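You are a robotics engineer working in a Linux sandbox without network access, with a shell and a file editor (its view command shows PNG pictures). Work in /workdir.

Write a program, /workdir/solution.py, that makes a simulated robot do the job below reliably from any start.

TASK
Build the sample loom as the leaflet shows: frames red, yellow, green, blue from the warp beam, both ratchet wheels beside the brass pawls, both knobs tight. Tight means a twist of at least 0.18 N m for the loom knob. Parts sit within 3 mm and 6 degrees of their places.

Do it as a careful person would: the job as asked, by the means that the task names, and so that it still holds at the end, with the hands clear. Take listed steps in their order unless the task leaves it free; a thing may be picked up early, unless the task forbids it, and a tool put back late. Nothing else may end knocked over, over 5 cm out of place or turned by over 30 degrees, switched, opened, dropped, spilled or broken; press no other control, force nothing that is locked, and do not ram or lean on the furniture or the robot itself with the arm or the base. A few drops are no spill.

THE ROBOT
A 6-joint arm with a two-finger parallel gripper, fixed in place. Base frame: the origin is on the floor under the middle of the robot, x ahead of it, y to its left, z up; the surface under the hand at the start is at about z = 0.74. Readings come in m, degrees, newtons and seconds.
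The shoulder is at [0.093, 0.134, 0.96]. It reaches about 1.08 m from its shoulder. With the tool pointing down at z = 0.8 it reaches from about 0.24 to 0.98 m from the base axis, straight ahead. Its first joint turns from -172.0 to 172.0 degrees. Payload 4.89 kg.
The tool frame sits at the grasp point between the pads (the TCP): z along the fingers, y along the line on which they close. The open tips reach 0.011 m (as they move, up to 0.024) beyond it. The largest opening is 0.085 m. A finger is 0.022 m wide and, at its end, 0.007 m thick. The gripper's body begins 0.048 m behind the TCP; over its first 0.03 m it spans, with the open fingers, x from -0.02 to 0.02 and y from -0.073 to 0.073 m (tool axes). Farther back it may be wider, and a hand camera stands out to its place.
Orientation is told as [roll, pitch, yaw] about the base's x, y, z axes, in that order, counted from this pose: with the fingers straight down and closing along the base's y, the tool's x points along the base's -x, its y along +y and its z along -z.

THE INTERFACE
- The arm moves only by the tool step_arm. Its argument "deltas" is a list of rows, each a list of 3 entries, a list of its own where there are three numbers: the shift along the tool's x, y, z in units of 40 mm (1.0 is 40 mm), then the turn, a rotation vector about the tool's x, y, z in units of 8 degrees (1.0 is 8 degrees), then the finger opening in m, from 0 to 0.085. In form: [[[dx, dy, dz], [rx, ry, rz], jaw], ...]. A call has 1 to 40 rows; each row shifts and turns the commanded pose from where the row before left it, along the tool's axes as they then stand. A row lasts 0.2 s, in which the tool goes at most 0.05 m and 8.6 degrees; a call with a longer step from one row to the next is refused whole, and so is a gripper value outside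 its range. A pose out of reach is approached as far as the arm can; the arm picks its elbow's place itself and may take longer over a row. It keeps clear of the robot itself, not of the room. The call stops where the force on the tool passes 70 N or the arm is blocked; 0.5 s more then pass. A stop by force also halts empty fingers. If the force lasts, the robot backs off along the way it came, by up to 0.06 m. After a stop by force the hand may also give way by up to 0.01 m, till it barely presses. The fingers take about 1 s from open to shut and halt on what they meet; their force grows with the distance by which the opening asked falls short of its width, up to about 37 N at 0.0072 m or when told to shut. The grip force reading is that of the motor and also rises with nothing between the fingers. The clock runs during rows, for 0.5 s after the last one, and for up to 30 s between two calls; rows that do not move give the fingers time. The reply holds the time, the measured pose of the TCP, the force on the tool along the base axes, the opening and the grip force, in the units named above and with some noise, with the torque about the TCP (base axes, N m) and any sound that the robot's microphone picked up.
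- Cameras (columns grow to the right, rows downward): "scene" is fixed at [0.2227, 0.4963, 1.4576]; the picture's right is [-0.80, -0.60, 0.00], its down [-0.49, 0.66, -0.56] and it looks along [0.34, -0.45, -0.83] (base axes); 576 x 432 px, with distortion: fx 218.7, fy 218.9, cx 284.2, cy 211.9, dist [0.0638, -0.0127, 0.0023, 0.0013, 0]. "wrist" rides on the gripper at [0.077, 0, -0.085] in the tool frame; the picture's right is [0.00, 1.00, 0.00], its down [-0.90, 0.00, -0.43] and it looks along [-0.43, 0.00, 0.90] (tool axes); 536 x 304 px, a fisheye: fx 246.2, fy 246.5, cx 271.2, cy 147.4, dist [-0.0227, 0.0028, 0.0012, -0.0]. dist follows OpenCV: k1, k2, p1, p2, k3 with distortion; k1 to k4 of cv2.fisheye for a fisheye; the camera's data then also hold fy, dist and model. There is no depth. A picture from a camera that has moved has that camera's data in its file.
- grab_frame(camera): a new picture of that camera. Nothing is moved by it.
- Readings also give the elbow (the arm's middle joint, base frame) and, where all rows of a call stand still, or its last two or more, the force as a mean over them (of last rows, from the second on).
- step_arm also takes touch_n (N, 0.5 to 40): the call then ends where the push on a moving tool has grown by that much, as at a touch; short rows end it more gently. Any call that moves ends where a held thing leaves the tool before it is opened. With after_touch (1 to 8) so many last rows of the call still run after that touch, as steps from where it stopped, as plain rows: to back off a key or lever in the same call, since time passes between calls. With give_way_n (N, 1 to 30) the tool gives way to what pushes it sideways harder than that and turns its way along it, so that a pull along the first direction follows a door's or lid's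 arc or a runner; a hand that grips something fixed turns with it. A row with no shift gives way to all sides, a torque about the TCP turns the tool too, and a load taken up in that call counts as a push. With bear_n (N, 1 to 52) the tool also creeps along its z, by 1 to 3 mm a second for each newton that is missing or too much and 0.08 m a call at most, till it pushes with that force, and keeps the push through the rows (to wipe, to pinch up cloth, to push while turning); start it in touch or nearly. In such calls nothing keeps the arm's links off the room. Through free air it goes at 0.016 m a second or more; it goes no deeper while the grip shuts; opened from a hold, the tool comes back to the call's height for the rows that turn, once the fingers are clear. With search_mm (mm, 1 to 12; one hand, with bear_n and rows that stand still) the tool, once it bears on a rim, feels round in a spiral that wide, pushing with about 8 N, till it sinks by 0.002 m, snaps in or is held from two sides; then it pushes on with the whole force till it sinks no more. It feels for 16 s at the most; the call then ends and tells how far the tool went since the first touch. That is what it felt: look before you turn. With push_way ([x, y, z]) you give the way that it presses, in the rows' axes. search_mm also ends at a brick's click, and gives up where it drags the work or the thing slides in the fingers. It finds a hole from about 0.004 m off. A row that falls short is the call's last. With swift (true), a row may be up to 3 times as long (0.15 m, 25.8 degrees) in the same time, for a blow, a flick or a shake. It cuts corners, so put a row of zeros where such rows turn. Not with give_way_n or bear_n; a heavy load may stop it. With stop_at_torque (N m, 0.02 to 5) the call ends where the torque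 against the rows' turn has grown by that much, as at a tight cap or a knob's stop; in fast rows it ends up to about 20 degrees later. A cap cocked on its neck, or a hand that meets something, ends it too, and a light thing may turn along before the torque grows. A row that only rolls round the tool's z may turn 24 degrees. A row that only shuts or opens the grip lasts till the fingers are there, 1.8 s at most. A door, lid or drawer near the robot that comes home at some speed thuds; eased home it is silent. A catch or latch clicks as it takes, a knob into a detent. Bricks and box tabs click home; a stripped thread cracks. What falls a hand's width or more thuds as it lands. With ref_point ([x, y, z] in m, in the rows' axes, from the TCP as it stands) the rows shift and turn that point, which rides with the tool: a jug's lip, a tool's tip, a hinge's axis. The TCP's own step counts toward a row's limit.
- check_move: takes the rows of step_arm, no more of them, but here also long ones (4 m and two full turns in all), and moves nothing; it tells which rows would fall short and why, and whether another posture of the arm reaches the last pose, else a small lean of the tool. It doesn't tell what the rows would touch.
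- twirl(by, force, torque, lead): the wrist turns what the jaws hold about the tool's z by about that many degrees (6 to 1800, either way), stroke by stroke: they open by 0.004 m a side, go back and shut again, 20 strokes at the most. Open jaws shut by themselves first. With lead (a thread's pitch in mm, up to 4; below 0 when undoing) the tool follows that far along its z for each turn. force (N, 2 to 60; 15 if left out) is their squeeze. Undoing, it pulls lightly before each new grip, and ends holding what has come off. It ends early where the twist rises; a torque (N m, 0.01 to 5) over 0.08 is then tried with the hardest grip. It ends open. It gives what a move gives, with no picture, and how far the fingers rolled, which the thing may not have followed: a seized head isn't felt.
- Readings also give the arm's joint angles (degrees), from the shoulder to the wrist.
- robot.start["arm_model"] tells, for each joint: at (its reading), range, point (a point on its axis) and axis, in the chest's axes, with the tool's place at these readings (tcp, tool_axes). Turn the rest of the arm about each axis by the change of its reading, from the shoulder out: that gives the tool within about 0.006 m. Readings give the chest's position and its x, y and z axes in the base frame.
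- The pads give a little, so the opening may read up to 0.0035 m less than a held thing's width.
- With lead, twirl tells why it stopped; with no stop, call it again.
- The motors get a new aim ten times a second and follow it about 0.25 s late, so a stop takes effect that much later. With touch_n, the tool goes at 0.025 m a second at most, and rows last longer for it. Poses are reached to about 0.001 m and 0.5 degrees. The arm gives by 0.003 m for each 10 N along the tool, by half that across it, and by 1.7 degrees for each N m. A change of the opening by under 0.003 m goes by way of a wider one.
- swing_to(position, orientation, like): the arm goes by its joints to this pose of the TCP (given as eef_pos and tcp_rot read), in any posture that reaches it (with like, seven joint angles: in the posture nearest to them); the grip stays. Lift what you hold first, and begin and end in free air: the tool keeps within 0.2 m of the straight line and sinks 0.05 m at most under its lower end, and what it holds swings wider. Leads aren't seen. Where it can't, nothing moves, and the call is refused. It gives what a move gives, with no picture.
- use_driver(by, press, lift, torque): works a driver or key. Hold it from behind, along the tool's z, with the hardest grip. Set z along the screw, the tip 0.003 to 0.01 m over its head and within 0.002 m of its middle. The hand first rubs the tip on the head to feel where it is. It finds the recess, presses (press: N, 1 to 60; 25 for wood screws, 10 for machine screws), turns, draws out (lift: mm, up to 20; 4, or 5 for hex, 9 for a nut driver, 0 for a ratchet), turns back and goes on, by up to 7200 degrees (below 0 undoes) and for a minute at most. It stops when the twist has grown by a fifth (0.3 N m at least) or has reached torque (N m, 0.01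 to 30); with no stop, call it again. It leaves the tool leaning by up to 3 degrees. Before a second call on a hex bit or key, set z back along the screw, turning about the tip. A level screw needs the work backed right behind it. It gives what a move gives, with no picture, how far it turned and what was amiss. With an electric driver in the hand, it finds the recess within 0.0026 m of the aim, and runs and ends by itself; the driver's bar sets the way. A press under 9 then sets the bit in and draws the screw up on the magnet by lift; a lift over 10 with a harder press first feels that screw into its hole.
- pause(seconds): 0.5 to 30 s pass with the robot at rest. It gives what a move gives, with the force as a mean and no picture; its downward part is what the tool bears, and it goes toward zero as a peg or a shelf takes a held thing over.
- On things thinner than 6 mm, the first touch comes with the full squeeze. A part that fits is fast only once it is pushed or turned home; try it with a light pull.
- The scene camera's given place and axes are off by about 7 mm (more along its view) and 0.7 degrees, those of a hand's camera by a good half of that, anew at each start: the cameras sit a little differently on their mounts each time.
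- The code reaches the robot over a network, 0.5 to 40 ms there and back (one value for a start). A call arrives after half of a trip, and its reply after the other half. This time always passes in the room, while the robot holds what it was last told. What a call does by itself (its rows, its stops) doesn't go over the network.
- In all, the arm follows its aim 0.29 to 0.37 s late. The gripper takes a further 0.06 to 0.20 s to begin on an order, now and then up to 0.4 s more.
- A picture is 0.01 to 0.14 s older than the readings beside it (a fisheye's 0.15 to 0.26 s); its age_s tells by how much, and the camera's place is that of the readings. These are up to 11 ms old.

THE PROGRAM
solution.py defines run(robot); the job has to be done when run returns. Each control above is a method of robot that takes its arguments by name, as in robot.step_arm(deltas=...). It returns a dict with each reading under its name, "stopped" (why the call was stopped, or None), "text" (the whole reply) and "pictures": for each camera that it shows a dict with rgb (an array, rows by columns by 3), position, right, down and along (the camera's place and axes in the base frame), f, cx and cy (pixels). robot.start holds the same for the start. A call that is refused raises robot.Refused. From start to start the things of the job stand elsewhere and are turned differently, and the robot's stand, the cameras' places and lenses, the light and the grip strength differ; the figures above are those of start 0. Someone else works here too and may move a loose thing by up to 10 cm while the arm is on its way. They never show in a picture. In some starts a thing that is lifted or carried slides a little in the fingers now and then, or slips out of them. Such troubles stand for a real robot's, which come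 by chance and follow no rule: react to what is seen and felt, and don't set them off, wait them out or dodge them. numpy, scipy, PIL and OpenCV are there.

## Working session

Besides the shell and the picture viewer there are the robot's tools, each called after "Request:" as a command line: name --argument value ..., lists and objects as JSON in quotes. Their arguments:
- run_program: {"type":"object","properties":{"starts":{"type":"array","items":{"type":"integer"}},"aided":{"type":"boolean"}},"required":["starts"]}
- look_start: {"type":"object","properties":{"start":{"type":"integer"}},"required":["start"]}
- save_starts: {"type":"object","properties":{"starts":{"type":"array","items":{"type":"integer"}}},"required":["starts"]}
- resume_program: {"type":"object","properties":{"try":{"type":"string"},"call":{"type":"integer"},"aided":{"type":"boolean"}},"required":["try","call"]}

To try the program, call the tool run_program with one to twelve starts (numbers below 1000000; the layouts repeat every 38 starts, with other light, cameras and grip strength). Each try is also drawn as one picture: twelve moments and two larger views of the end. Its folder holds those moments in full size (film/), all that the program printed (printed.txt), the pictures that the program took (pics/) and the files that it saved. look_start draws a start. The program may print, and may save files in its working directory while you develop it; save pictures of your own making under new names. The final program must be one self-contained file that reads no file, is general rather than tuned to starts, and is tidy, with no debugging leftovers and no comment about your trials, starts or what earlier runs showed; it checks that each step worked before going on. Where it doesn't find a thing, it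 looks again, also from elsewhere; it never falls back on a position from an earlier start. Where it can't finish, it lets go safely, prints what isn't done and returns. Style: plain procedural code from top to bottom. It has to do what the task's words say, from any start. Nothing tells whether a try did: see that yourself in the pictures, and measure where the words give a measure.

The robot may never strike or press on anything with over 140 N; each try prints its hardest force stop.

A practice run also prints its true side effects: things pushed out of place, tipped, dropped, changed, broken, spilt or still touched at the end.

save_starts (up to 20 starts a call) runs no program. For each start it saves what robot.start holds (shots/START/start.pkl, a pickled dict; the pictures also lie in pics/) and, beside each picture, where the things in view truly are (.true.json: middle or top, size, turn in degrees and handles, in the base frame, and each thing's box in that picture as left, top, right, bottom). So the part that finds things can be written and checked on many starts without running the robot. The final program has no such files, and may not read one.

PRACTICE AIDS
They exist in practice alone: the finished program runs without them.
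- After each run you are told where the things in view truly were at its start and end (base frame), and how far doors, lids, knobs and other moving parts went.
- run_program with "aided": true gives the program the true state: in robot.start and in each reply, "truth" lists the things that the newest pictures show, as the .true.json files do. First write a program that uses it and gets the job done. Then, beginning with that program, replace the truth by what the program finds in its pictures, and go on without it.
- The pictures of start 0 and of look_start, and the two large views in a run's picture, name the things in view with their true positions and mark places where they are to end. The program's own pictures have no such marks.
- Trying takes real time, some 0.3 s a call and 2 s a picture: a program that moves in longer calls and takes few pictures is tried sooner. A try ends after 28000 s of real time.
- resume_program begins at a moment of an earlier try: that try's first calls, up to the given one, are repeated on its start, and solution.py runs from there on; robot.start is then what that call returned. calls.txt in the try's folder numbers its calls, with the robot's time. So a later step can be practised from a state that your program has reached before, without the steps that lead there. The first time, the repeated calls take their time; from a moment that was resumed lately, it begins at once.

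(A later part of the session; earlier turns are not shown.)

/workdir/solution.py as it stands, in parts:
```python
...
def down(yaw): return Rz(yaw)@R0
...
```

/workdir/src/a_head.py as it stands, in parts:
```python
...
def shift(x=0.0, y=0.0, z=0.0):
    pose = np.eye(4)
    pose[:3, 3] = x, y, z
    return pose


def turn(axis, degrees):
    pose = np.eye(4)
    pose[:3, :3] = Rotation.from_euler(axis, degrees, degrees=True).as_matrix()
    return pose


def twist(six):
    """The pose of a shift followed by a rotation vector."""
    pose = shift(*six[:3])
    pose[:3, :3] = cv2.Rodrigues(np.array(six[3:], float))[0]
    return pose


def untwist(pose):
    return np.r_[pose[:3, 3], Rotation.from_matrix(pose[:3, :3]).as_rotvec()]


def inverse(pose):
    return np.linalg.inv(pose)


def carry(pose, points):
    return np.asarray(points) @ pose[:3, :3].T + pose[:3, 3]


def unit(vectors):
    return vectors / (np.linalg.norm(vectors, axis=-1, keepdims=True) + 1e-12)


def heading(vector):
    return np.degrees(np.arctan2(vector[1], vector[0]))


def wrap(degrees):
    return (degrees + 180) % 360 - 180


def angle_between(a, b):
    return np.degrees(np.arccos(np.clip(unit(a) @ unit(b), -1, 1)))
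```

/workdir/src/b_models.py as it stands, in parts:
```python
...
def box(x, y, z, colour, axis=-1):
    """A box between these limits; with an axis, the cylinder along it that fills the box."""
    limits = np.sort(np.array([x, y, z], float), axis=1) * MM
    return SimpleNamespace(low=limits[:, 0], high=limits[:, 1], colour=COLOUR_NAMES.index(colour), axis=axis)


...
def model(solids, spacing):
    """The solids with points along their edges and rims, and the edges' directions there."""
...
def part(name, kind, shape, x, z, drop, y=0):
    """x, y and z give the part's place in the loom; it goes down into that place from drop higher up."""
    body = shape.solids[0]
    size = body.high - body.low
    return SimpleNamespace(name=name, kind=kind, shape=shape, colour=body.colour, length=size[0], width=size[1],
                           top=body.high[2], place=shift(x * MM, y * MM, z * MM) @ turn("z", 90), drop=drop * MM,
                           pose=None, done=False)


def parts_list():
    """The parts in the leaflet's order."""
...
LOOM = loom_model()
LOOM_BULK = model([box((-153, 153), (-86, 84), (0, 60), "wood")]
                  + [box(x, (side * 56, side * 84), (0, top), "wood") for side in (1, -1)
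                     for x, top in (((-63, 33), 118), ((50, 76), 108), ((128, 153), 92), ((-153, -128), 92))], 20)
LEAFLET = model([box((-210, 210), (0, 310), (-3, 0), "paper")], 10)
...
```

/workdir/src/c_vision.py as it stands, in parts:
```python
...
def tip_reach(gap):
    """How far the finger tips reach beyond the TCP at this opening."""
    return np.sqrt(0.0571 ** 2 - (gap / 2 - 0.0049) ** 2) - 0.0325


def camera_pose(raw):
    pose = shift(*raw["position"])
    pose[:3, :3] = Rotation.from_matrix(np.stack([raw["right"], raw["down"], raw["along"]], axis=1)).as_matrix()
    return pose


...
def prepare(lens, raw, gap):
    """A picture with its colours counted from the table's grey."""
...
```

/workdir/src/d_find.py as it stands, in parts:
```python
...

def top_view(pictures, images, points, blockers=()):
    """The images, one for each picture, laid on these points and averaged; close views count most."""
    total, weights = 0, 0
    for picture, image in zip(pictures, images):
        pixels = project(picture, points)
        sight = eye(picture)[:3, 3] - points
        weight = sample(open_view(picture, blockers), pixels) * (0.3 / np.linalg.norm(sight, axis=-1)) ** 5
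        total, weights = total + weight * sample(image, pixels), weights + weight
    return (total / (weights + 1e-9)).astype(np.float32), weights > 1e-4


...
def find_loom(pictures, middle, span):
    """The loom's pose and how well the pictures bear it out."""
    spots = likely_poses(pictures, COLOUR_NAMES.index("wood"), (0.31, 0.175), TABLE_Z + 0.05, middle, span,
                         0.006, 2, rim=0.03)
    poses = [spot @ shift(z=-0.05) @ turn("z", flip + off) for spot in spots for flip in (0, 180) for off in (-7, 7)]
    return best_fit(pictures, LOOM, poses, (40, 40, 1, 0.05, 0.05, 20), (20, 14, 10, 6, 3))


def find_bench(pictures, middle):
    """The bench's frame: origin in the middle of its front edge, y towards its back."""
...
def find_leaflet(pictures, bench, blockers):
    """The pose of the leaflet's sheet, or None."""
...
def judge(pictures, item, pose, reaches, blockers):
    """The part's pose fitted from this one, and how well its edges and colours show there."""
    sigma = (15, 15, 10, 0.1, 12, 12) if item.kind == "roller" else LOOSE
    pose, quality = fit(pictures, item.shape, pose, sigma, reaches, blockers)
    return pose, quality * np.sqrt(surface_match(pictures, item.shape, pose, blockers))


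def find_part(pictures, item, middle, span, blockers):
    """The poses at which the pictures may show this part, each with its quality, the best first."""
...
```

View /tmp/a.png

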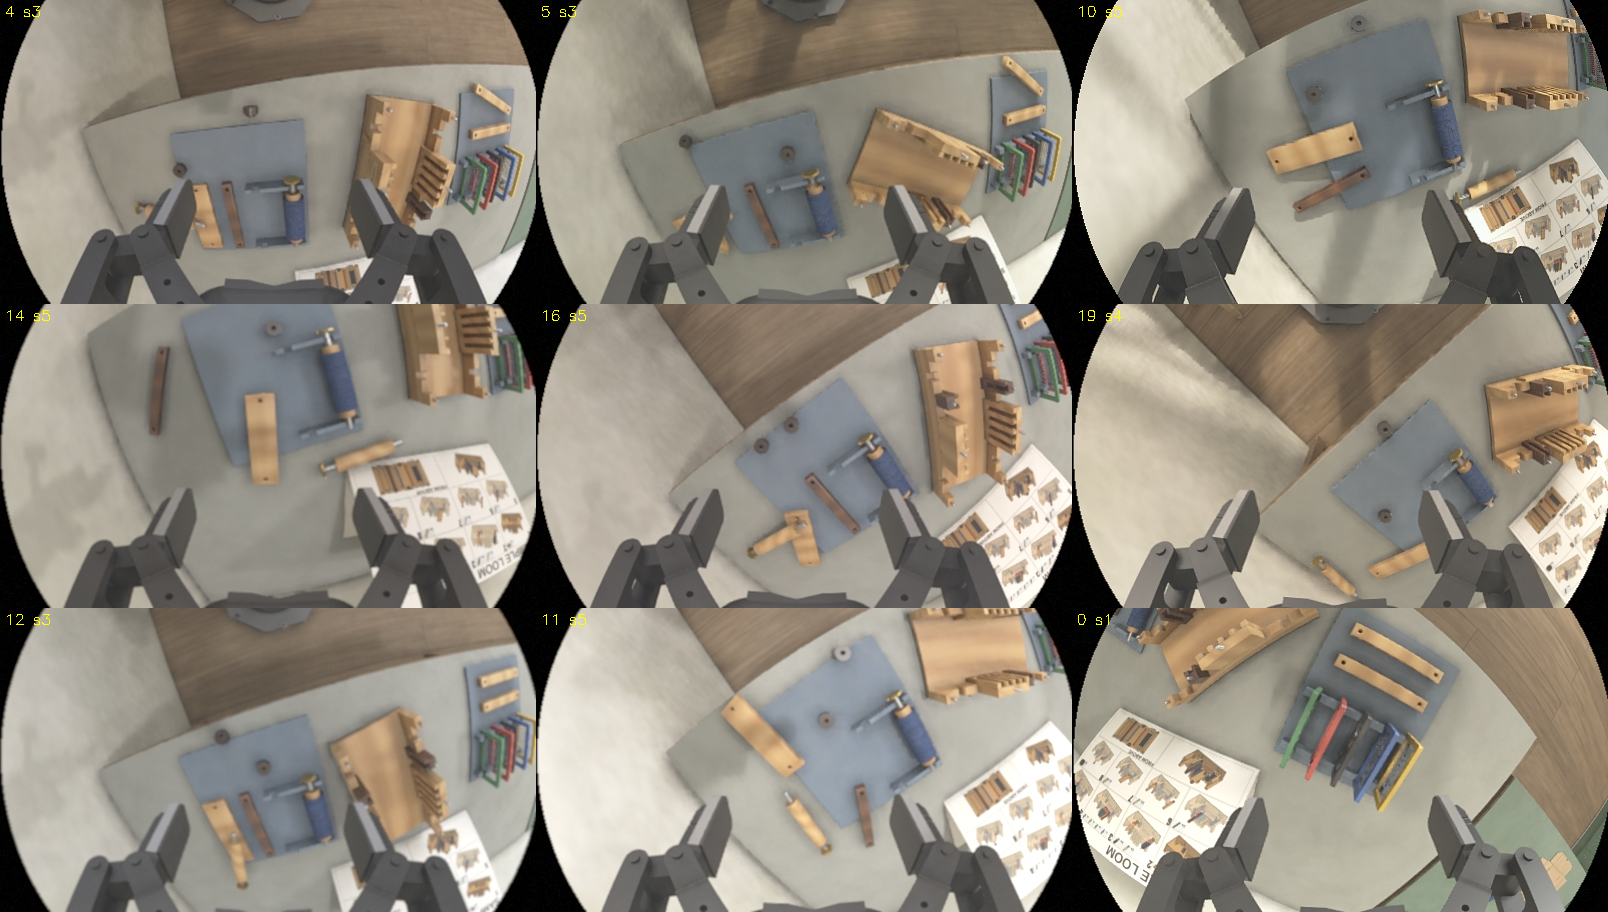

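```bash
cd /workdir; cat > src/e_motion.py <<'E'
# ---------------------------------------------------------------- room for the arm

DOWN = turn("y", 180)
UP = np.array([0.0, 0.0, 1.0])
OPEN = 0.085
LONGEST_STRETCH = 0.808
WRIST_RANGE = 168
TABLE = model([box((-2000, 2000), (-2000, 2000), (-500, 0), "table")], 2000)
WALLS = model([box((side * 665, side * 2000), (-2000, 2000), (-500, 2000), "any") for side in (1, -1)], 2000)
BUMP = model([box((-12, 12), (-5, 5), (-30, 0), "any")], 20)


class Setback(Exception):
    """A step did not work; the text says how."""


def arm_for(job, tools):
    """For each tool pose: the first and last joint angles and the three corners of the wrist."""
    wrist = tools[:, :3, 3] - 0.242 * tools[:, :3, 2]
    x, y = (wrist - job.shoulder)[:, :2].T
    first = np.arctan2(y, x) - np.arcsin(0.134 / np.maximum(np.hypot(x, y), 0.134))
    side = np.c_[-np.sin(first), np.cos(first), 0 * first]
    back = unit(np.cross(side, tools[:, :3, 2]))
    last = np.arctan2(-(back * tools[:, :3, 1]).sum(axis=1), (back * tools[:, :3, 0]).sum(axis=1))
    corners = np.stack([wrist, wrist + 0.1 * back, wrist + 0.1 * back - 0.134 * side], axis=1)
    return first / DEG, last / DEG, corners


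def hand_balls(gap):
    """Balls (x, y, z, radius) in the tool's frame that cover the hand and its camera, with some air."""
    tip, pad = tip_reach(gap), gap / 2
    balls = [(0, 0, z, 0.046) for z in np.arange(-0.095, -0.25, -0.025)]
    balls += [(0.085, y, -0.1, 0.03) for y in (-0.008, 0.008)] + [(0.05, 0, -0.11, 0.028), (-0.04, 0, -0.11, 0.022)]
    for side in (1, -1):
        balls += [(x, side * (pad + 0.0036), tip - back, 0.0036)
                  for x in (-0.0075, 0, 0.0075) for back in (0.0036, 0.011, 0.019, 0.027)]
        for x in (-0.005, 0.005):
            balls += [(x, side * (pad + 0.014), tip - 0.046, 0.015), (x, side * (0.04 + 0.2 * gap), -0.06, 0.019),
                      (x, side * 0.015, -0.068, 0.02)]
    return np.array(balls)


def known_things(job, but=None):
    """The shapes and poses of the loom, the leaflet and the parts that were seen."""
    things = [(LOOM, job.loom)] + [(LEAFLET, job.leaflet)] * (job.leaflet is not None)
    return things + [(item.shape, job.loom @ item.place if item.done else item.pose) for item in job.parts
                     if item is not but and item is not job.held and (item.done or item.pose is not None)]


def clearance(job, tools, gap, but=None, load=None):
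    """For each tool pose, the least distance from the arm, and its load, to anything; -1 out of reach."""
    tools = np.asarray(tools)
    _, last, corners = arm_for(job, tools)
    balls = hand_balls(gap)
    if load is not None:
        balls = np.vstack([balls, np.c_[load, np.zeros(len(load))]])
    centres = np.einsum("nij,bj->nbi", tools[:, :3, :3], balls[:, :3]) + tools[:, None, :3, 3]
    centres, radii = np.concatenate([centres, corners], axis=1), np.r_[balls[:, 3], [0.075] * 3]
    least = np.full(centres.shape[:2], 0.05)
    fixed = [(TABLE, shift(z=TABLE_Z))] + [(WALLS, job.bench)] * (job.bench is not None)
    for shape, pose in fixed + known_things(job, but) + job.bumps:
        points = carry(inverse(pose), centres)
        near = (np.maximum(shape.low - points, points - shape.high).max(axis=2) - radii) < least
        points, radius = points[near], np.broadcast_to(radii, near.shape)[near]
        for solid in shape.solids:
            beyond = np.maximum(solid.low - points, points - solid.high)
            distance = np.linalg.norm(np.maximum(beyond, 0), axis=1) + np.minimum(beyond.max(axis=1), 0)
            least[near] = np.minimum(least[near], distance - radius)
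    stretch = np.linalg.norm(corners[:, 2] - job.shoulder, axis=1)
    return np.where((stretch < LONGEST_STRETCH) & (stretch > 0.25) & (np.abs(last) < WRIST_RANGE), least.min(axis=1), -1)


# ---------------------------------------------------------------- moving

def take_reading(job, reading):
    job.reading, job.gap = reading, reading["finger_gap"]
    job.tool = shift(*reading["eef_pos"]) @ turn("xyz", reading["tcp_rot"]) @ DOWN


def lean_and_yaw(tool):
    """The tool's orientation as a turn about the vertical followed by a lean."""
    lean = unit(np.cross(tool[:3, 2], UP)) * angle_between(-UP, tool[:3, 2]) * DEG
    return lean, heading(-(twist(np.r_[0, 0, 0, -lean]) @ tool)[:3, 0])


def line(job, start, goal, step):
    """The poses after start on a straight way to goal; the hand turns the way that the wrist allows."""
    (lean, yaw), (last_lean, last_yaw) = lean_and_yaw(start), lean_and_yaw(goal)
    first, last, _ = arm_for(job, np.array([start, goal]))
    spin = wrap(last_yaw - yaw)
    spin += 360 * round((first[1] - first[0] - last[1] + last[0] - spin) / 360)
    way = goal[:3, 3] - start[:3, 3]
    count = int(max(np.linalg.norm(way) / step, (abs(spin) + np.linalg.norm(last_lean - lean) / DEG) / 8)) + 1
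    return [twist(np.r_[start[:3, 3] + share * way, lean + share * (last_lean - lean)]) @ turn("z", yaw + share * spin)
            @ DOWN for share in np.arange(1, count + 1) / count]


def follow(job, poses, **options):
    """Moves through the poses, from where the tool truly is. Tells whether it got through with no stop."""
    steps = [untwist(inverse(a) @ b) for a, b in zip([job.tool] + poses, poses + poses[-1:])]
    rows = [[(step[:3] / 0.04).tolist(), (step[3:] / (8 * DEG)).tolist(), job.jaw] for step in steps]
    for first in range(0, len(rows), 40):
        take_reading(job, job.robot.step_arm(deltas=rows[first:first + 40], **options))
        if job.held and job.gap < job.held.width - 0.006:
            job.held.pose, job.held = None, None
            raise Setback("it slipped out of the fingers")
        if job.reading["stopped"]:
            return False
    return True


def move(job, goal, step=0.02, **options):
    return follow(job, line(job, job.tool, goal, step), **options)


def set_jaw(job, opening):
    job.jaw = float(np.clip(opening, 0, OPEN))
    take_reading(job, job.robot.step_arm(deltas=[[[0, 0, 0], [0, 0, 0], job.jaw]]))


def raised(pose, height):
    return shift(z=height) @ pose


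def load_points(job):
    """Points of the held part, in the tool's frame."""
    return carry(job.grip, job.held.shape.points[::7]) if job.held else None


def travel(job, goal):
    """Goes to the goal by the lowest way that is clear: up and towards the robot, across, and down."""
    routes = [[goal]]
    for height in (0.92, 0.96, 1.0, 1.05, 1.1):
        for pull in (0, 0.06, 0.15):
            tops = [shift(*pull * unit(job.shoulder - end[:3, 3]) * [1, 1, 0] + UP * max(height - end[2, 3], 0)) @ end
                    for end in (job.tool, goal)]
            routes.append(tops + [goal])
    gap, load = job.held.width if job.held else job.jaw, load_points(job)
    ends = clearance(job, [job.tool, goal], gap, load=load)
    best = -1, None
    for route in routes:
        poses = [pose for a, b in zip([job.tool] + route, route) for pose in line(job, a, b, 0.012)]
        places = np.array([pose[:3, 3] for pose in poses])
        wanted = np.minimum(0.03, np.minimum(*[room - 0.002 + 0.3 * np.linalg.norm(places - end[:3, 3], axis=1)
                                               for room, end in zip(ends, (job.tool, goal))]))
        spare = (clearance(job, poses, gap, load=load) - wanted).min()
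        if spare > best[0]:
            best = spare, route
        if spare >= 0:
            break
    if best[0] < -0.015:
        raise Setback("there is no clear way")
    poses, start = [], job.tool
    for corner in best[1]:
        poses += line(job, start, corner, 0.03 if job.held else 0.04) + [corner]
        start = corner
    if not follow(job, poses):
        raise Setback("the arm was stopped on its way: " + job.reading["stopped"])


def creep_up_to(job, goal, way, distances):
    """Nears the goal along this direction in steps, each of which makes up for the play in the joints."""
    for distance in distances:
        move(job, shift(*-distance * way) @ goal, 0.01)
    goal = shift(*-distances[-1] * way) @ goal
    for _ in range(5):
        error = inverse(job.tool) @ goal
        ends = np.array([(-0.07, 0, 0.04), (0.07, 0, 0.04)])
        miss = (carry(error, ends) - ends) @ job.tool[:3, :3].T
        if np.linalg.norm(np.cross(miss, way), axis=1).max() < 0.35 * MM:
            break
        move(job, shift(*way * max(0, (job.tool[:3, 3] - goal[:3, 3]) @ way)) @ goal, 0.01)


def photo(job):
    raw = job.robot.grab_frame(camera="wrist")["pictures"]["wrist"]
    return prepare(job.lens, raw, job.gap)


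E
cat > src/f_survey.py <<'E'
# ---------------------------------------------------------------- looking round

GOOD_FIT = 0.42


def looking_down(place, yaw, tilt):
    return shift(*place) @ turn("z", yaw) @ turn("y", tilt) @ DOWN


def blockers_for(job, item):
    """What may hide the part."""
    return known_things(job, but=item)


def look_for_loom(job):
    """Finds the loom from high up, from further places if need be."""
    x, y = job.tool[:2, 3]
    pictures = []
    for aside in (0, 20, -20, 40):
        place = carry(turn("z", aside), (x, y, 1.12))
        if not move(job, looking_down(place, heading(place), 10), 0.04):
            break
        pictures.append(photo(job))
        pose, quality = find_loom(pictures[-1:], place, 1.5)
        if quality > 0.4:
            return pose
    raise Setback("the loom is not to be seen")


def calibrate(job):
    """Looks at the loom from four sides, which gives its exact pose and the camera's exact mount."""
    middle = job.loom[:3, 3] * [1, 1, 0] + UP * 0.98
    bearing = heading(middle) - 14
    first = (heading(job.loom[:3, 0]) - bearing + 160) % 90 - 160 + bearing
    pictures = []
    for yaw, tilt in zip(first + 90 * np.arange(4), (0, 14, 0, 14)):
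        move(job, looking_down(middle + carry(turn("z", yaw), (0.02, 0, 0)), yaw, tilt), 0.04)
        pictures.append(photo(job))
    job.loom, quality = fit(pictures, LOOM, job.loom, FLAT, (12, 8, 5, 3, 2, 2), mount_sigma=[4, 4, 5, 0.5, 0.5, 0.5])
    return quality


def survey(job):
    """Pictures of the whole bench."""
    pictures = []
    for distance, aside in ((0.70, 22), (0.48, 30), (0.48, 0), (0.48, -22), (0.48, -44), (0.70, -32), (0.70, -12)):
        yaw = heading(job.loom[:3, 3]) + aside
        goal = looking_down(carry(turn("z", yaw), (distance, 0, 1.08)), yaw, 5)
        if job.bench is None:
            move(job, goal, 0.04)
        elif clearance(job, [goal], OPEN)[0] > 0.02:
            travel(job, goal)
        else:
            continue
        pictures.append(photo(job))
    return pictures


def overlaps(item, pose, other):
    """Whether the part at this pose would be the other part over again."""
    x, y, z = np.abs(carry(inverse(other.pose), pose[:3, 3]))
    parallel = item.kind == "knob" or abs(pose[:3, 0] @ other.pose[:3, 0]) > 0.95
    return parallel and x < other.length / 2 and y < other.width / 2 + 0.003 and z < other.top + 0.004


def sort_out(job, pictures, items):
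    """Finds these parts in the survey's pictures; where two claim one spot, the better fit has it."""
    blockers = [(LOOM_BULK, job.loom)] + [(LEAFLET, job.leaflet)] * (job.leaflet is not None)
    found, claims = {}, []
    for item in items:
        item.pose = None
        if id(item.shape) not in found:
            found[id(item.shape)] = find_part(pictures, item, carry(job.bench, (0, 0.3, 0)), 1.5, blockers)
        item.guesses = [pose for pose, quality in found[id(item.shape)] if quality > 0.1]
        claims += [(quality, item, pose) for pose, quality in found[id(item.shape)] if quality > 0.25]
    for _, item, pose in sorted(claims, key=lambda claim: -claim[0]):
        if item.pose is None and not any(overlaps(item, pose, other) for other in items if other.pose is not None):
            item.pose = pose


def get_bearings(job):
    job.loom = look_for_loom(job)
    if calibrate(job) < 0.5:
        job.lens.correction = np.eye(4)
        job.loom = look_for_loom(job)
        if calibrate(job) < 0.4:
            raise Setback("the loom does not show clearly")
    job.lens.margin = 7
    pictures = survey(job)
    job.bench = find_bench(pictures, job.loom[:3, 3])
    job.leaflet = find_leaflet(pictures, job.bench, [(LOOM_BULK, job.loom)])
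    sort_out(job, pictures, job.parts)


E
cat > src/g_pick.py <<'E'
# ---------------------------------------------------------------- picking up

def upright(item, pose):
    """A roller's pose with its z as near to the vertical as its axle allows."""
    if item.kind != "roller":
        return pose
    return pose @ turn("x", heading([pose[2, 2], -pose[2, 1]]))


def tool_at_place(job, item, grip):
    """The tool poses that would put the part, so held, into its place."""
    place = job.loom @ item.place
    if item.kind == "roller":
        level = grip @ turn("x", heading([-grip[2, 2], grip[2, 1]]))
        return [place @ turn("x", roll) @ inverse(level) for roll in (0, 10, -10)]
    return [place @ turn("z", flip) @ inverse(grip) for flip in (0, 180)]


def grasp_options(item):
    """Ways to hold the part, as (cost, offset along it, flip, pitch, roll, opening), the best first."""
    offsets = {"roller": (10, 0, 20, -15, 36, -36), "frame": (0, 10, -10, 25, -25), "bar": (8, 0, 20, -15, 36, -36, 55, -55),
               "knob": (0,)}[item.kind]
    flips = range(0, 360, 20) if item.kind == "knob" else (0, 180)
    rolls = (0, 10, -10, 20, -20, 28, -28, 36, -36) if item.kind == "roller" else (0,)
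    return sorted((abs(offset - offsets[0]) * 0.5 + abs(pitch) + 0.7 * abs(roll) + (20 - air), offset * MM, flip, pitch, roll,
                   item.width + air * MM)
                  for offset in offsets for flip in flips for roll in rolls for air in (20, 12, 7)
                  for pitch in (0, 8, -8, 16, -16, 24, -24, 32, -32, 40, -40))


def plan_grasp(job, item, like=None):
    """The tool pose and the opening with which to take the part."""
    pose = upright(item, item.pose)
    depth = {"roller": -0.01, "frame": item.top - 0.017}.get(item.kind, 0.0025 - item.top)
    best = np.inf, None, None
    for cost, offset, flip, pitch, roll, opening in grasp_options(item):
        if cost >= best[0]:
            break
        lean = turn("x", roll) @ turn("y", pitch)
        sink = 0.011 * abs(np.sin(pitch * DEG))
        if item.kind == "roller":
            touch = turn("z", flip) @ shift(x=-offset) @ lean @ shift(z=depth * (1 - abs(roll) / 60) + sink / 2)
        else:
            touch = turn("z", flip) @ shift(-offset, 0, depth + sink) @ lean
        tool = pose @ touch @ DOWN @ shift(z=-tip_reach(item.width))
        _, last, _ = arm_for(job, np.array([tool, job.tool if like is None else like]))
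        cost += abs(last[0] - last[1]) / (60 if like is None else 10)
        if cost >= best[0]:
            continue
        way = [tool @ shift(z=-back) for back in (0, 0.01, 0.02, 0.04, 0.07)] + [raised(tool, 0.03)]
        room = min(clearance(job, way, opening, but=item).min(), clearance(job, [tool], item.width, but=item)[0])
        if room < 0.5 * MM:
            continue
        beside = [tool @ shift(x, y, -0.004) for x, y in ((0.004, 0), (-0.004, 0), (0, 0.004), (0, -0.004))]
        cost += max(0, 2 * MM - clearance(job, beside, opening, but=item).min()) / MM * 4
        places = tool_at_place(job, item, inverse(tool) @ pose)
        if cost < best[0] and max(clearance(job, [place, raised(place, item.drop + 0.03)], item.width, but=item).min()
                                  for place in places) > 0:
            best = cost, tool, opening
    if best[1] is None:
        raise Setback("there is no room to take it")
    return best[1:]


def look_closely(job, item, grasp):
    """Two pictures of the part: one from aside, one from over the grasp."""
    pictures = []
    for views in ([shift(-0.02, side * aside, -back) for back in (0.13, 0.09, 0.17) for aside in (0.07, 0.04)
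                   for side in (1, -1)], [shift(z=-back) for back in (0.07, 0.09, 0.05, 0.12)]):
        tools = [grasp @ view for view in views]
        room = np.minimum(clearance(job, tools, OPEN), 0.02)
        if room.max() > 0.003:
            travel(job, tools[room.argmax()])
            pictures.append(photo(job))
    return pictures


def locate(job, item):
    """Finds the part's exact pose, wherever it has got to, and returns a grasp for it."""
    if job.jaw < OPEN:
        set_jaw(job, OPEN)
    for _ in range(6):
        if item.pose is None and not item.guesses:
            sort_out(job, survey(job), [other for other in job.parts if not other.done])
            if item.pose is None and not item.guesses:
                break
        if item.pose is None:
            item.pose = item.guesses.pop(0)
        guess = item.pose
        grasp, _ = plan_grasp(job, item)
        pictures = look_closely(job, item, grasp)
        blockers = [(LOOM, job.loom)]
        starts = [guess, guess @ turn("z", 180)] if item.kind == "roller" else [guess]
        pose, quality = max((judge(pictures, item, start, (16, 10, 6, 3, 2), blockers) for start in starts),
                            key=lambda result: result[1])
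        if min(quality, judge(pictures[-1:], item, pose, (2,), blockers)[1]) > GOOD_FIT:
            item.pose = pose
            return plan_grasp(job, item, grasp)
        nearby = find_part(pictures[-1:], item, guess[:3, 3], 0.45, blockers)
        item.pose = nearby[0][0] if nearby and nearby[0][1] > 0.35 else None
        item.guesses = [other for other in item.guesses if np.linalg.norm(other[:3, 3] - guess[:3, 3]) > 0.02]
    raise Setback("it is not to be found")


def pick_up(job, item):
    grasp, opening = locate(job, item)
    way = grasp[:3, 2]
    job.jaw = opening
    if np.linalg.norm(np.cross(job.tool[:3, 3] - grasp[:3, 3], way)) > 0.02 or angle_between(job.tool[:3, 0], grasp[:3, 0]) > 10:
        travel(job, grasp @ shift(z=-0.06))
    creep_up_to(job, grasp, way, (0.045, 0.032))
    if not move(job, grasp, 0.003, touch_n=3):
        short = (grasp[:3, 3] - job.tool[:3, 3]) @ way
        if short > 0.005:
            for side in (1, -1):
                tip = job.tool @ shift(0, side * (opening / 2 + 0.0035), tip_reach(opening)) @ DOWN
                job.bumps.append((BUMP, tip))
            move(job, job.tool @ shift(z=-0.05))
            raise Setback("a finger met something")
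        move(job, job.tool @ shift(z=-0.002))
    set_jaw(job, 0)
    if abs(job.gap + 0.0015 - item.width) > 0.0035:
        set_jaw(job, opening)
        move(job, job.tool @ shift(z=-0.05))
        raise Setback("the fingers did not shut on it")
    job.held, job.grip = item, square_in_hand(item, inverse(job.tool) @ item.pose)
    follow(job, line(job, job.tool, raised(job.tool, 0.03), 0.006))


def square_in_hand(item, grip):
    """The pads centre the part between them and turn its sides flat against them."""
    along = unit(grip[:3, 0] * [1, 0, 1])
    up = np.cross(along, [0, 1, 0])
    up *= np.sign(-up[2] if item.kind == "roller" else up @ grip[:3, 2])
    square = shift(grip[0, 3], 0, grip[2, 3])
    square[:3, :3] = np.stack([along, np.cross(up, along), up], axis=1)
    return square


E
cat > src/h_place.py <<'E'
# ---------------------------------------------------------------- putting in

def check_grip(job, picture):
    """Measures anew how the part sits in the fingers."""
    item = job.held
    start = picture.tool @ job.grip
    pose, quality = fit([picture], item.shape, start, (4, 0.5, 3, 0.3, 3, 0.5), (12, 8, 5, 3, 2))
    if quality > 0.3:
        job.grip = inverse(picture.tool) @ pose
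    return quality


def check_loom(job, picture):
    """Measures anew where the loom stands."""
    blockers = [(item.shape, job.loom @ item.place) for item in job.parts if item.done]
    if job.held:
        blockers.append((job.held.shape, picture.tool @ job.grip))
    pose, quality = fit([picture], LOOM, job.loom, (3, 3, 0.2, 0.03, 0.03, 1), (6, 3, 2), blockers)
    if quality > 0.4:
        job.loom = pose
    return quality


def put_in(job, item):
    """Lowers the held part into its place."""
    options = tool_at_place(job, item, job.grip)
    room = [clearance(job, [tool, raised(tool, item.drop + 0.03)], item.width).min() for tool in options]
    _, last, _ = arm_for(job, np.array(options + [job.tool]))
    choice = int(np.argmax(np.minimum(room, 0.002) - np.abs(last[:-1] - last[-1]) * 1e-6 * (item.kind != "roller")))
    travel(job, raised(options[choice], item.drop + 0.03))
    nudge = np.zeros(3)
    for attempt in range(6):
        move(job, raised(tool_at_place(job, item, job.grip)[choice], item.drop + 0.014), 0.01)
        picture = photo(job)
        check_grip(job, picture)
        check_loom(job, picture)
        goal = shift(*nudge) @ tool_at_place(job, item, job.grip)[choice]
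        creep_up_to(job, goal, -UP, item.drop + np.array([0.009, 0.006, 0.004]))
        if move(job, raised(goal, item.drop - 0.006), 0.0012, touch_n=2):
            if item.drop < 0.02 or move(job, raised(goal, 0.006), 0.004, touch_n=4):
                move(job, raised(goal, -0.003), 0.0012, touch_n=3)
        if job.tool[2, 3] - goal[2, 3] < 0.0025:
            return
        nudge = job.loom[:3, :3] @ np.array([(0, 1, 0), (0, -1, 0), (1, 0, 0), (-1, 0, 0), (0, 2, 0), (0, 0, 0)][attempt]) * MM
    raise Setback("it does not go in")


def let_go(job, item):
    set_jaw(job, item.width + (0.0045 if item.kind == "frame" else 0.01))
    job.held = None
    item.pose = job.tool @ job.grip
    follow(job, line(job, job.tool, job.tool @ shift(z=-0.025), 0.006))
    move(job, raised(job.tool, 0.04))


E
cat > src/k_run.py <<'E'
# ---------------------------------------------------------------- the job

def new_job(robot):
    start, raw = robot.start, robot.start["pictures"]["wrist"]
    job = SimpleNamespace(robot=robot, jaw=OPEN, held=None, grip=None, loom=None, bench=None, leaflet=None, bumps=[],
                          parts=parts_list(), shoulder=np.add(start["chest position"], start["arm_model"]["point"][0]))
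    take_reading(job, start)
    job.lens = SimpleNamespace(focal=np.array([raw["f"], raw["fy"]]), centre=np.array([raw["cx"], raw["cy"]]),
                               dist=np.array(raw["dist"]), mount=inverse(job.tool) @ camera_pose(raw),
                               correction=np.eye(4), margin=19, greys=[])
    return job


def run(robot):
    job = new_job(robot)
    get_bearings(job)
    for item in job.parts[:11]:
        for attempt in range(3):
            try:
                pick_up(job, item)
                put_in(job, item)
                let_go(job, item)
                item.done = True
                break
            except Setback as setback:
                print(f"{item.name}: {setback}")
                if job.held:
                    return
        else:
            return
E
cat > dev/z_debug.py <<'E'


# ---- development wrappers (never part of the final file)
import pickle, time, copy, functools, traceback
np.set_printoptions(precision=2, suppress=True, linewidth=200)
_D = SimpleNamespace(n=0, pics=0, log=None, job=None, truth=None, t0=time.time(), depth=0)
def _log(*a):
    if _D.log is None: _D.log = open('log.txt', 'w')
    print(' ' * _D.depth + ' '.join(str(x) for x in a), file=_D.log, flush=True)
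def _desc(T): return f'{T[:3,3]*1000} yaw {heading(T[:3,0]):.2f} tilt {angle_between(T[:3,2],UP):.1f}'
def _six(T): return untwist(T) / np.array([MM] * 3 + [DEG] * 3)
class _Robot:
    def __init__(s, r): s.r = r; s.start = r.start; s.Refused = r.Refused
    def __getattr__(s, name):
        f = getattr(s.r, name)
        def g(**k):
            q = f(**k); _D.n += 1
            if 'truth' in q: _D.truth = q['truth']
            if name == 'grab_frame': _D.raw = q['pictures']
            elif 'eef_pos' in q:
                o = {a: b for a, b in k.items() if a != 'deltas'}
                _log(f"#{_D.n} {name} rows {len(k.get('deltas', []))} {o} t {q.get('time')} p {np.array(q['eef_pos'])*1000} r {q['tcp_rot']} F {q['contact_force']} T {q['wrist_torque']} gap {q['finger_gap']*1000:.1f} {q['grasp_force']}", q['stopped'] or '',
                     *[l for l in q['text'].split('\n') if 'sound' in l.lower() or 'heard' in l.lower() or name not in ('step_arm', 'pause') and ':' not in l[:22]])
            return q
        return g
def _state(job):
    return dict(loom=job.loom, bench=job.bench, leaflet=job.leaflet, lens=copy.deepcopy(job.lens), held=job.held and job.held.name, grip=job.grip, tool=job.tool, gap=job.gap, jaw=job.jaw,
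                parts={p.name: (p.pose, p.done) for p in job.parts}, call=_D.n, shoulder=job.shoulder)
def _wrap(name, after=None, quiet=False):
    f = globals()[name]
    def g(*a, **k):
        it = [x.name for x in a if hasattr(x, 'kind')]
        if not quiet: _log('>', name, *it); _D.depth += 1
        t = time.process_time()
        try: r = f(*a, **k)
        except Setback as e:
            _log('!! Setback', name, e); raise
        finally:
            if not quiet: _D.depth -= 1
        if after: after(r, *a, **k)
        if time.process_time() - t > 3 and not quiet: _log('<', name, f'cpu {time.process_time()-t:.0f}s')
        return r
    globals()[name] = g
def _photo(r, job):
    _D.pics += 1; r.n = _D.n
    pickle.dump(dict(_state(job), raw=_D.raw['wrist'], truth=_D.truth), open(f'p{_D.n:04d}.pkl', 'wb'))
    _log(f'#{_D.n} photo')
def _tr(name, pose):
    name = 'cross beam' if 'cross' in name else 'loom knob' if 'knob' in name else name
    ts = [t for t in _D.truth or [] if t['name'] == name]
    if not ts: return ''
    t = min(ts, key=lambda t: np.linalg.norm(pose[:3, 3] - t['centre']))
    return f"truth d {(pose[:3,3]-t['centre'])*1000} dyaw {wrap(heading(pose[:3,0])-t['yaw']-(0 if name=='loom frame' else 90)):.1f} tilt {t['tilt']}"
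def _judge(r, pictures, item, pose, reaches, *a):
    if reaches[0] != 8: _log('judge', len(pictures), f'q {r[1]:.2f}', _desc(r[0]), _tr(item.name, r[0]))
_wrap('photo', _photo, True)
_wrap('judge', _judge, True)
_wrap('calibrate', lambda r, job: _log(f'calib q {r:.2f}', _six(job.lens.correction), _desc(job.loom), _tr('loom frame', job.loom @ shift(z=.068))))
_wrap('sort_out', lambda r, job, p, items: [_log(i.name, None if i.pose is None else _desc(i.pose)) for i in items])
_wrap('plan_grasp', lambda r, job, item, *a: _log('grasp', _six(inverse(upright(item, item.pose)) @ r[0] @ DOWN), f'open {r[1]*1000:.0f}'))
_wrap('check_grip', lambda r, job, p, *a: _log(f'grip q {np.round(r, 2)}', _six(job.grip @ DOWN), _tr(job.held.name, p.tool @ job.grip)), True)
_wrap('check_loom', lambda r, job, p, *a: _log(f'loom q {np.round(r, 2)}', _desc(job.loom), _tr('loom frame', job.loom @ shift(z=.068))), True)
_wrap('creep_up_to', lambda r, job, goal, way, d, *a: _log('crept', _six(inverse(shift(*-d[-1] * way) @ goal) @ job.tool)))
for _n in WRAPPED:
    if _n in globals(): _wrap(_n)
_run, _new_job = run, new_job
def new_job(robot):
    _D.job = _new_job(robot); return _D.job
def run(robot):
    try: (globals().get('dev_run') or _run)(_Robot(robot))
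    except Exception:
        _log(traceback.format_exc()); print(traceback.format_exc()[-600:])
    _log(f'real {time.time()-_D.t0:.0f}s cpu {time.process_time():.0f}s calls {_D.n} pics {_D.pics}')
    if _D.job: pickle.dump(_state(_D.job), open('end.pkl', 'wb'))
E
cat > build.sh <<'E'
#!/bin/bash
# build.sh [final | extra.py]
cd /workdir
cat src/*.py > solution.py
if [ "$1" != final ]; then
  echo "WRAPPED='pick_up locate put_in let_go travel survey get_bearings tighten set_down seated look_for_loom drag_clear lay_flat stand_up screw_on final_check find_part'.split()" >> solution.py
  cat dev/z_debug.py >> solution.py
  [ -n "$1" ] && cat "$1" >> solution.py
fi
python3 -c "import ast;ast.parse(open('solution.py').read())" && wc -l solution.py
E
chmod +x build.sh
python3 - <<'E'
import re
s=open('/workdir/src/b_models.py').read()
s=s.replace("pose=None, done=False)","pose=None, guesses=[], done=False)")
open('/workdir/src/b_models.py','w').write(s)
import pickle
d=pickle.load(open('/workdir/shots/0/start.pkl','rb'))
print({k:v for k,v in d['pictures']['wrist'].items() if k!='rgb'}); print(d.keys())
E
./build.sh
```

```text
{'position': array([0.4834, 0.016 , 1.1741]), 'right': array([1.e-04, 1.e+00, 1.e-04]), 'down': array([ 9.028e-01, -1.000e-04,  4.301e-01]), 'along': array([ 0.4301,  0.    , -0.9028]), 'f': 246.2, 'cx': 271.2, 'cy': 147.4, 'fy': 246.5, 'dist': array([-0.0227,  0.0028,  0.0012, -0.    ]), 'model': 'fisheye', 'age_s': 0.203}
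dict_keys(['stopped', 'text', 'time', 'eef_pos', 'tcp_rot', 'contact_force', 'wrist_torque', 'finger_gap', 'grasp_force', 'joint angles', 'elbow', 'chest position', 'chest axes', 'pictures', 'arm_model'])
1161 solution.py
```

Request:
run_program --starts '[1,7]' --aided true

```text
start 1: the program ran to its end; ended at 339 s after 198 calls; force stops 0; side effects: loom yellow is still touched; picture: runs/008_start1/film.png
truly, at the start (base frame, m): loom frame middle [0.591, -0.416, 0.808], turned -32.0 degrees; red heddle frame middle [0.813, -0.294, 0.793], turned -135.0 degrees; yellow heddle frame middle [0.906, -0.2, 0.793], turned -135.0 degrees; green heddle frame middle [0.782, -0.325, 0.793], turned -135.0 degrees; blue heddle frame middle [0.875, -0.231, 0.793], turned -135.0 degrees; reed middle [0.844, -0.263, 0.785], turned -135.0 degrees; warp beam middle [0.429, -0.615, 0.773], turned -135.0 degrees; take-up roller middle [0.379, -0.665, 0.773], turned -135.0 degrees; cross beam middle [0.759, -0.178, 0.758], turned -45.0 degrees; cross beam middle [0.716, -0.136, 0.758], turned -45.0 degrees; reed rail middle [0.285, -0.463, 0.748], turned 129.0 degrees; castle board middle [0.209, -0.829, 0.746], turned 16.0 degrees; loom knob middle [0.301, -0.525, 0.758], turned -99.0 degrees; loom knob middle [0.156, -0.652, 0.758], turned -20.0 degrees; beam board middle [0.329, -0.654, 0.76], turned -135.0 degrees
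truly, at the end (base frame, m): loom frame middle [0.591, -0.416, 0.808], turned -32.0 degrees; red heddle frame middle [0.553, -0.39, 0.812], turned 149.0 degrees; yellow heddle frame middle [0.572, -0.4, 0.896], turned 148.0 degrees; green heddle frame middle [0.782, -0.325, 0.793], turned -135.0 degrees; warp beam middle [0.506, -0.364, 0.785], turned -32.0 degrees; take-up roller middle [0.679, -0.469, 0.785], turned -32.0 degrees; cross beam middle [0.759, -0.178, 0.758], turned -45.0 degrees; cross beam middle [0.716, -0.136, 0.758], turned -45.0 degrees; reed rail middle [0.285, -0.463, 0.748], turned 129.0 degrees; castle board middle [0.209, -0.829, 0.746], turned 16.0 degrees; loom knob middle [0.301, -0.525, 0.758], turned -99.0 degrees; loom knob middle [0.156, -0.652, 0.758], turned -20.0 degrees; shaft board middle [0.794, -0.214, 0.756], turned -135.0 degrees; loom leaflet middle [0.794, -0.704, 0.873], turned -128.0 degrees; beam board middle [0.329, -0.654, 0.76], turned -135.0 degrees
yellow heddle frame: it does not go in

start 7: the program ran to its end; ended at 352 s after 217 calls; force stops 0; side effects: loom yellow is still touched; picture: runs/008_start7/film.png
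truly, at the start (base frame, m): loom frame middle [0.57, -0.456, 0.808], turned -19.0 degrees; red heddle frame middle [0.764, -0.317, 0.793], turned -135.0 degrees; yellow heddle frame middle [0.858, -0.224, 0.793], turned -135.0 degrees; green heddle frame middle [0.733, -0.349, 0.793], turned -135.0 degrees; blue heddle frame middle [0.827, -0.255, 0.793], turned -135.0 degrees; reed middle [0.795, -0.286, 0.785], turned -135.0 degrees; warp beam middle [0.423, -0.646, 0.773], turned -134.0 degrees; take-up roller middle [0.188, -0.766, 0.761], turned -13.0 degrees; cross beam middle [0.711, -0.202, 0.758], turned -45.0 degrees; cross beam middle [0.668, -0.159, 0.758], turned -45.0 degrees; reed rail middle [0.274, -0.655, 0.757], turned 56.0 degrees; castle board middle [0.289, -0.789, 0.755], turned -134.0 degrees; loom knob middle [0.201, -0.535, 0.749], turned -171.0 degrees; loom knob middle [0.111, -0.621, 0.749], turned 160.0 degrees; beam board middle [0.324, -0.687, 0.76], turned -134.0 degrees
truly, at the end (base frame, m): loom frame middle [0.57, -0.456, 0.808], turned -19.0 degrees; red heddle frame middle [0.528, -0.439, 0.812], turned 160.0 degrees; yellow heddle frame middle [0.546, -0.444, 0.895], turned 161.0 degrees; green heddle frame middle [0.733, -0.349, 0.793], turned -135.0 degrees; blue heddle frame middle [0.827, -0.255, 0.793], turned -135.0 degrees; reed middle [0.795, -0.286, 0.785], turned -135.0 degrees; warp beam middle [0.475, -0.422, 0.785], turned -19.0 degrees; take-up roller middle [0.666, -0.49, 0.785], turned -19.0 degrees; cross beam middle [0.711, -0.202, 0.758], turned -45.0 degrees; cross beam middle [0.668, -0.159, 0.758], turned -45.0 degrees; reed rail middle [0.274, -0.655, 0.757], turned 56.0 degrees; castle board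 middle [0.289, -0.789, 0.755], turned -134.0 degrees; loom knob middle [0.201, -0.535, 0.749], turned -171.0 degrees; loom knob middle [0.111, -0.621, 0.749], turned 160.0 degrees; shaft board middle [0.746, -0.237, 0.756], turned -135.0 degrees; loom leaflet middle [0.767, -0.737, 0.873], turned -130.0 degrees
yellow heddle frame: it does not go in
```

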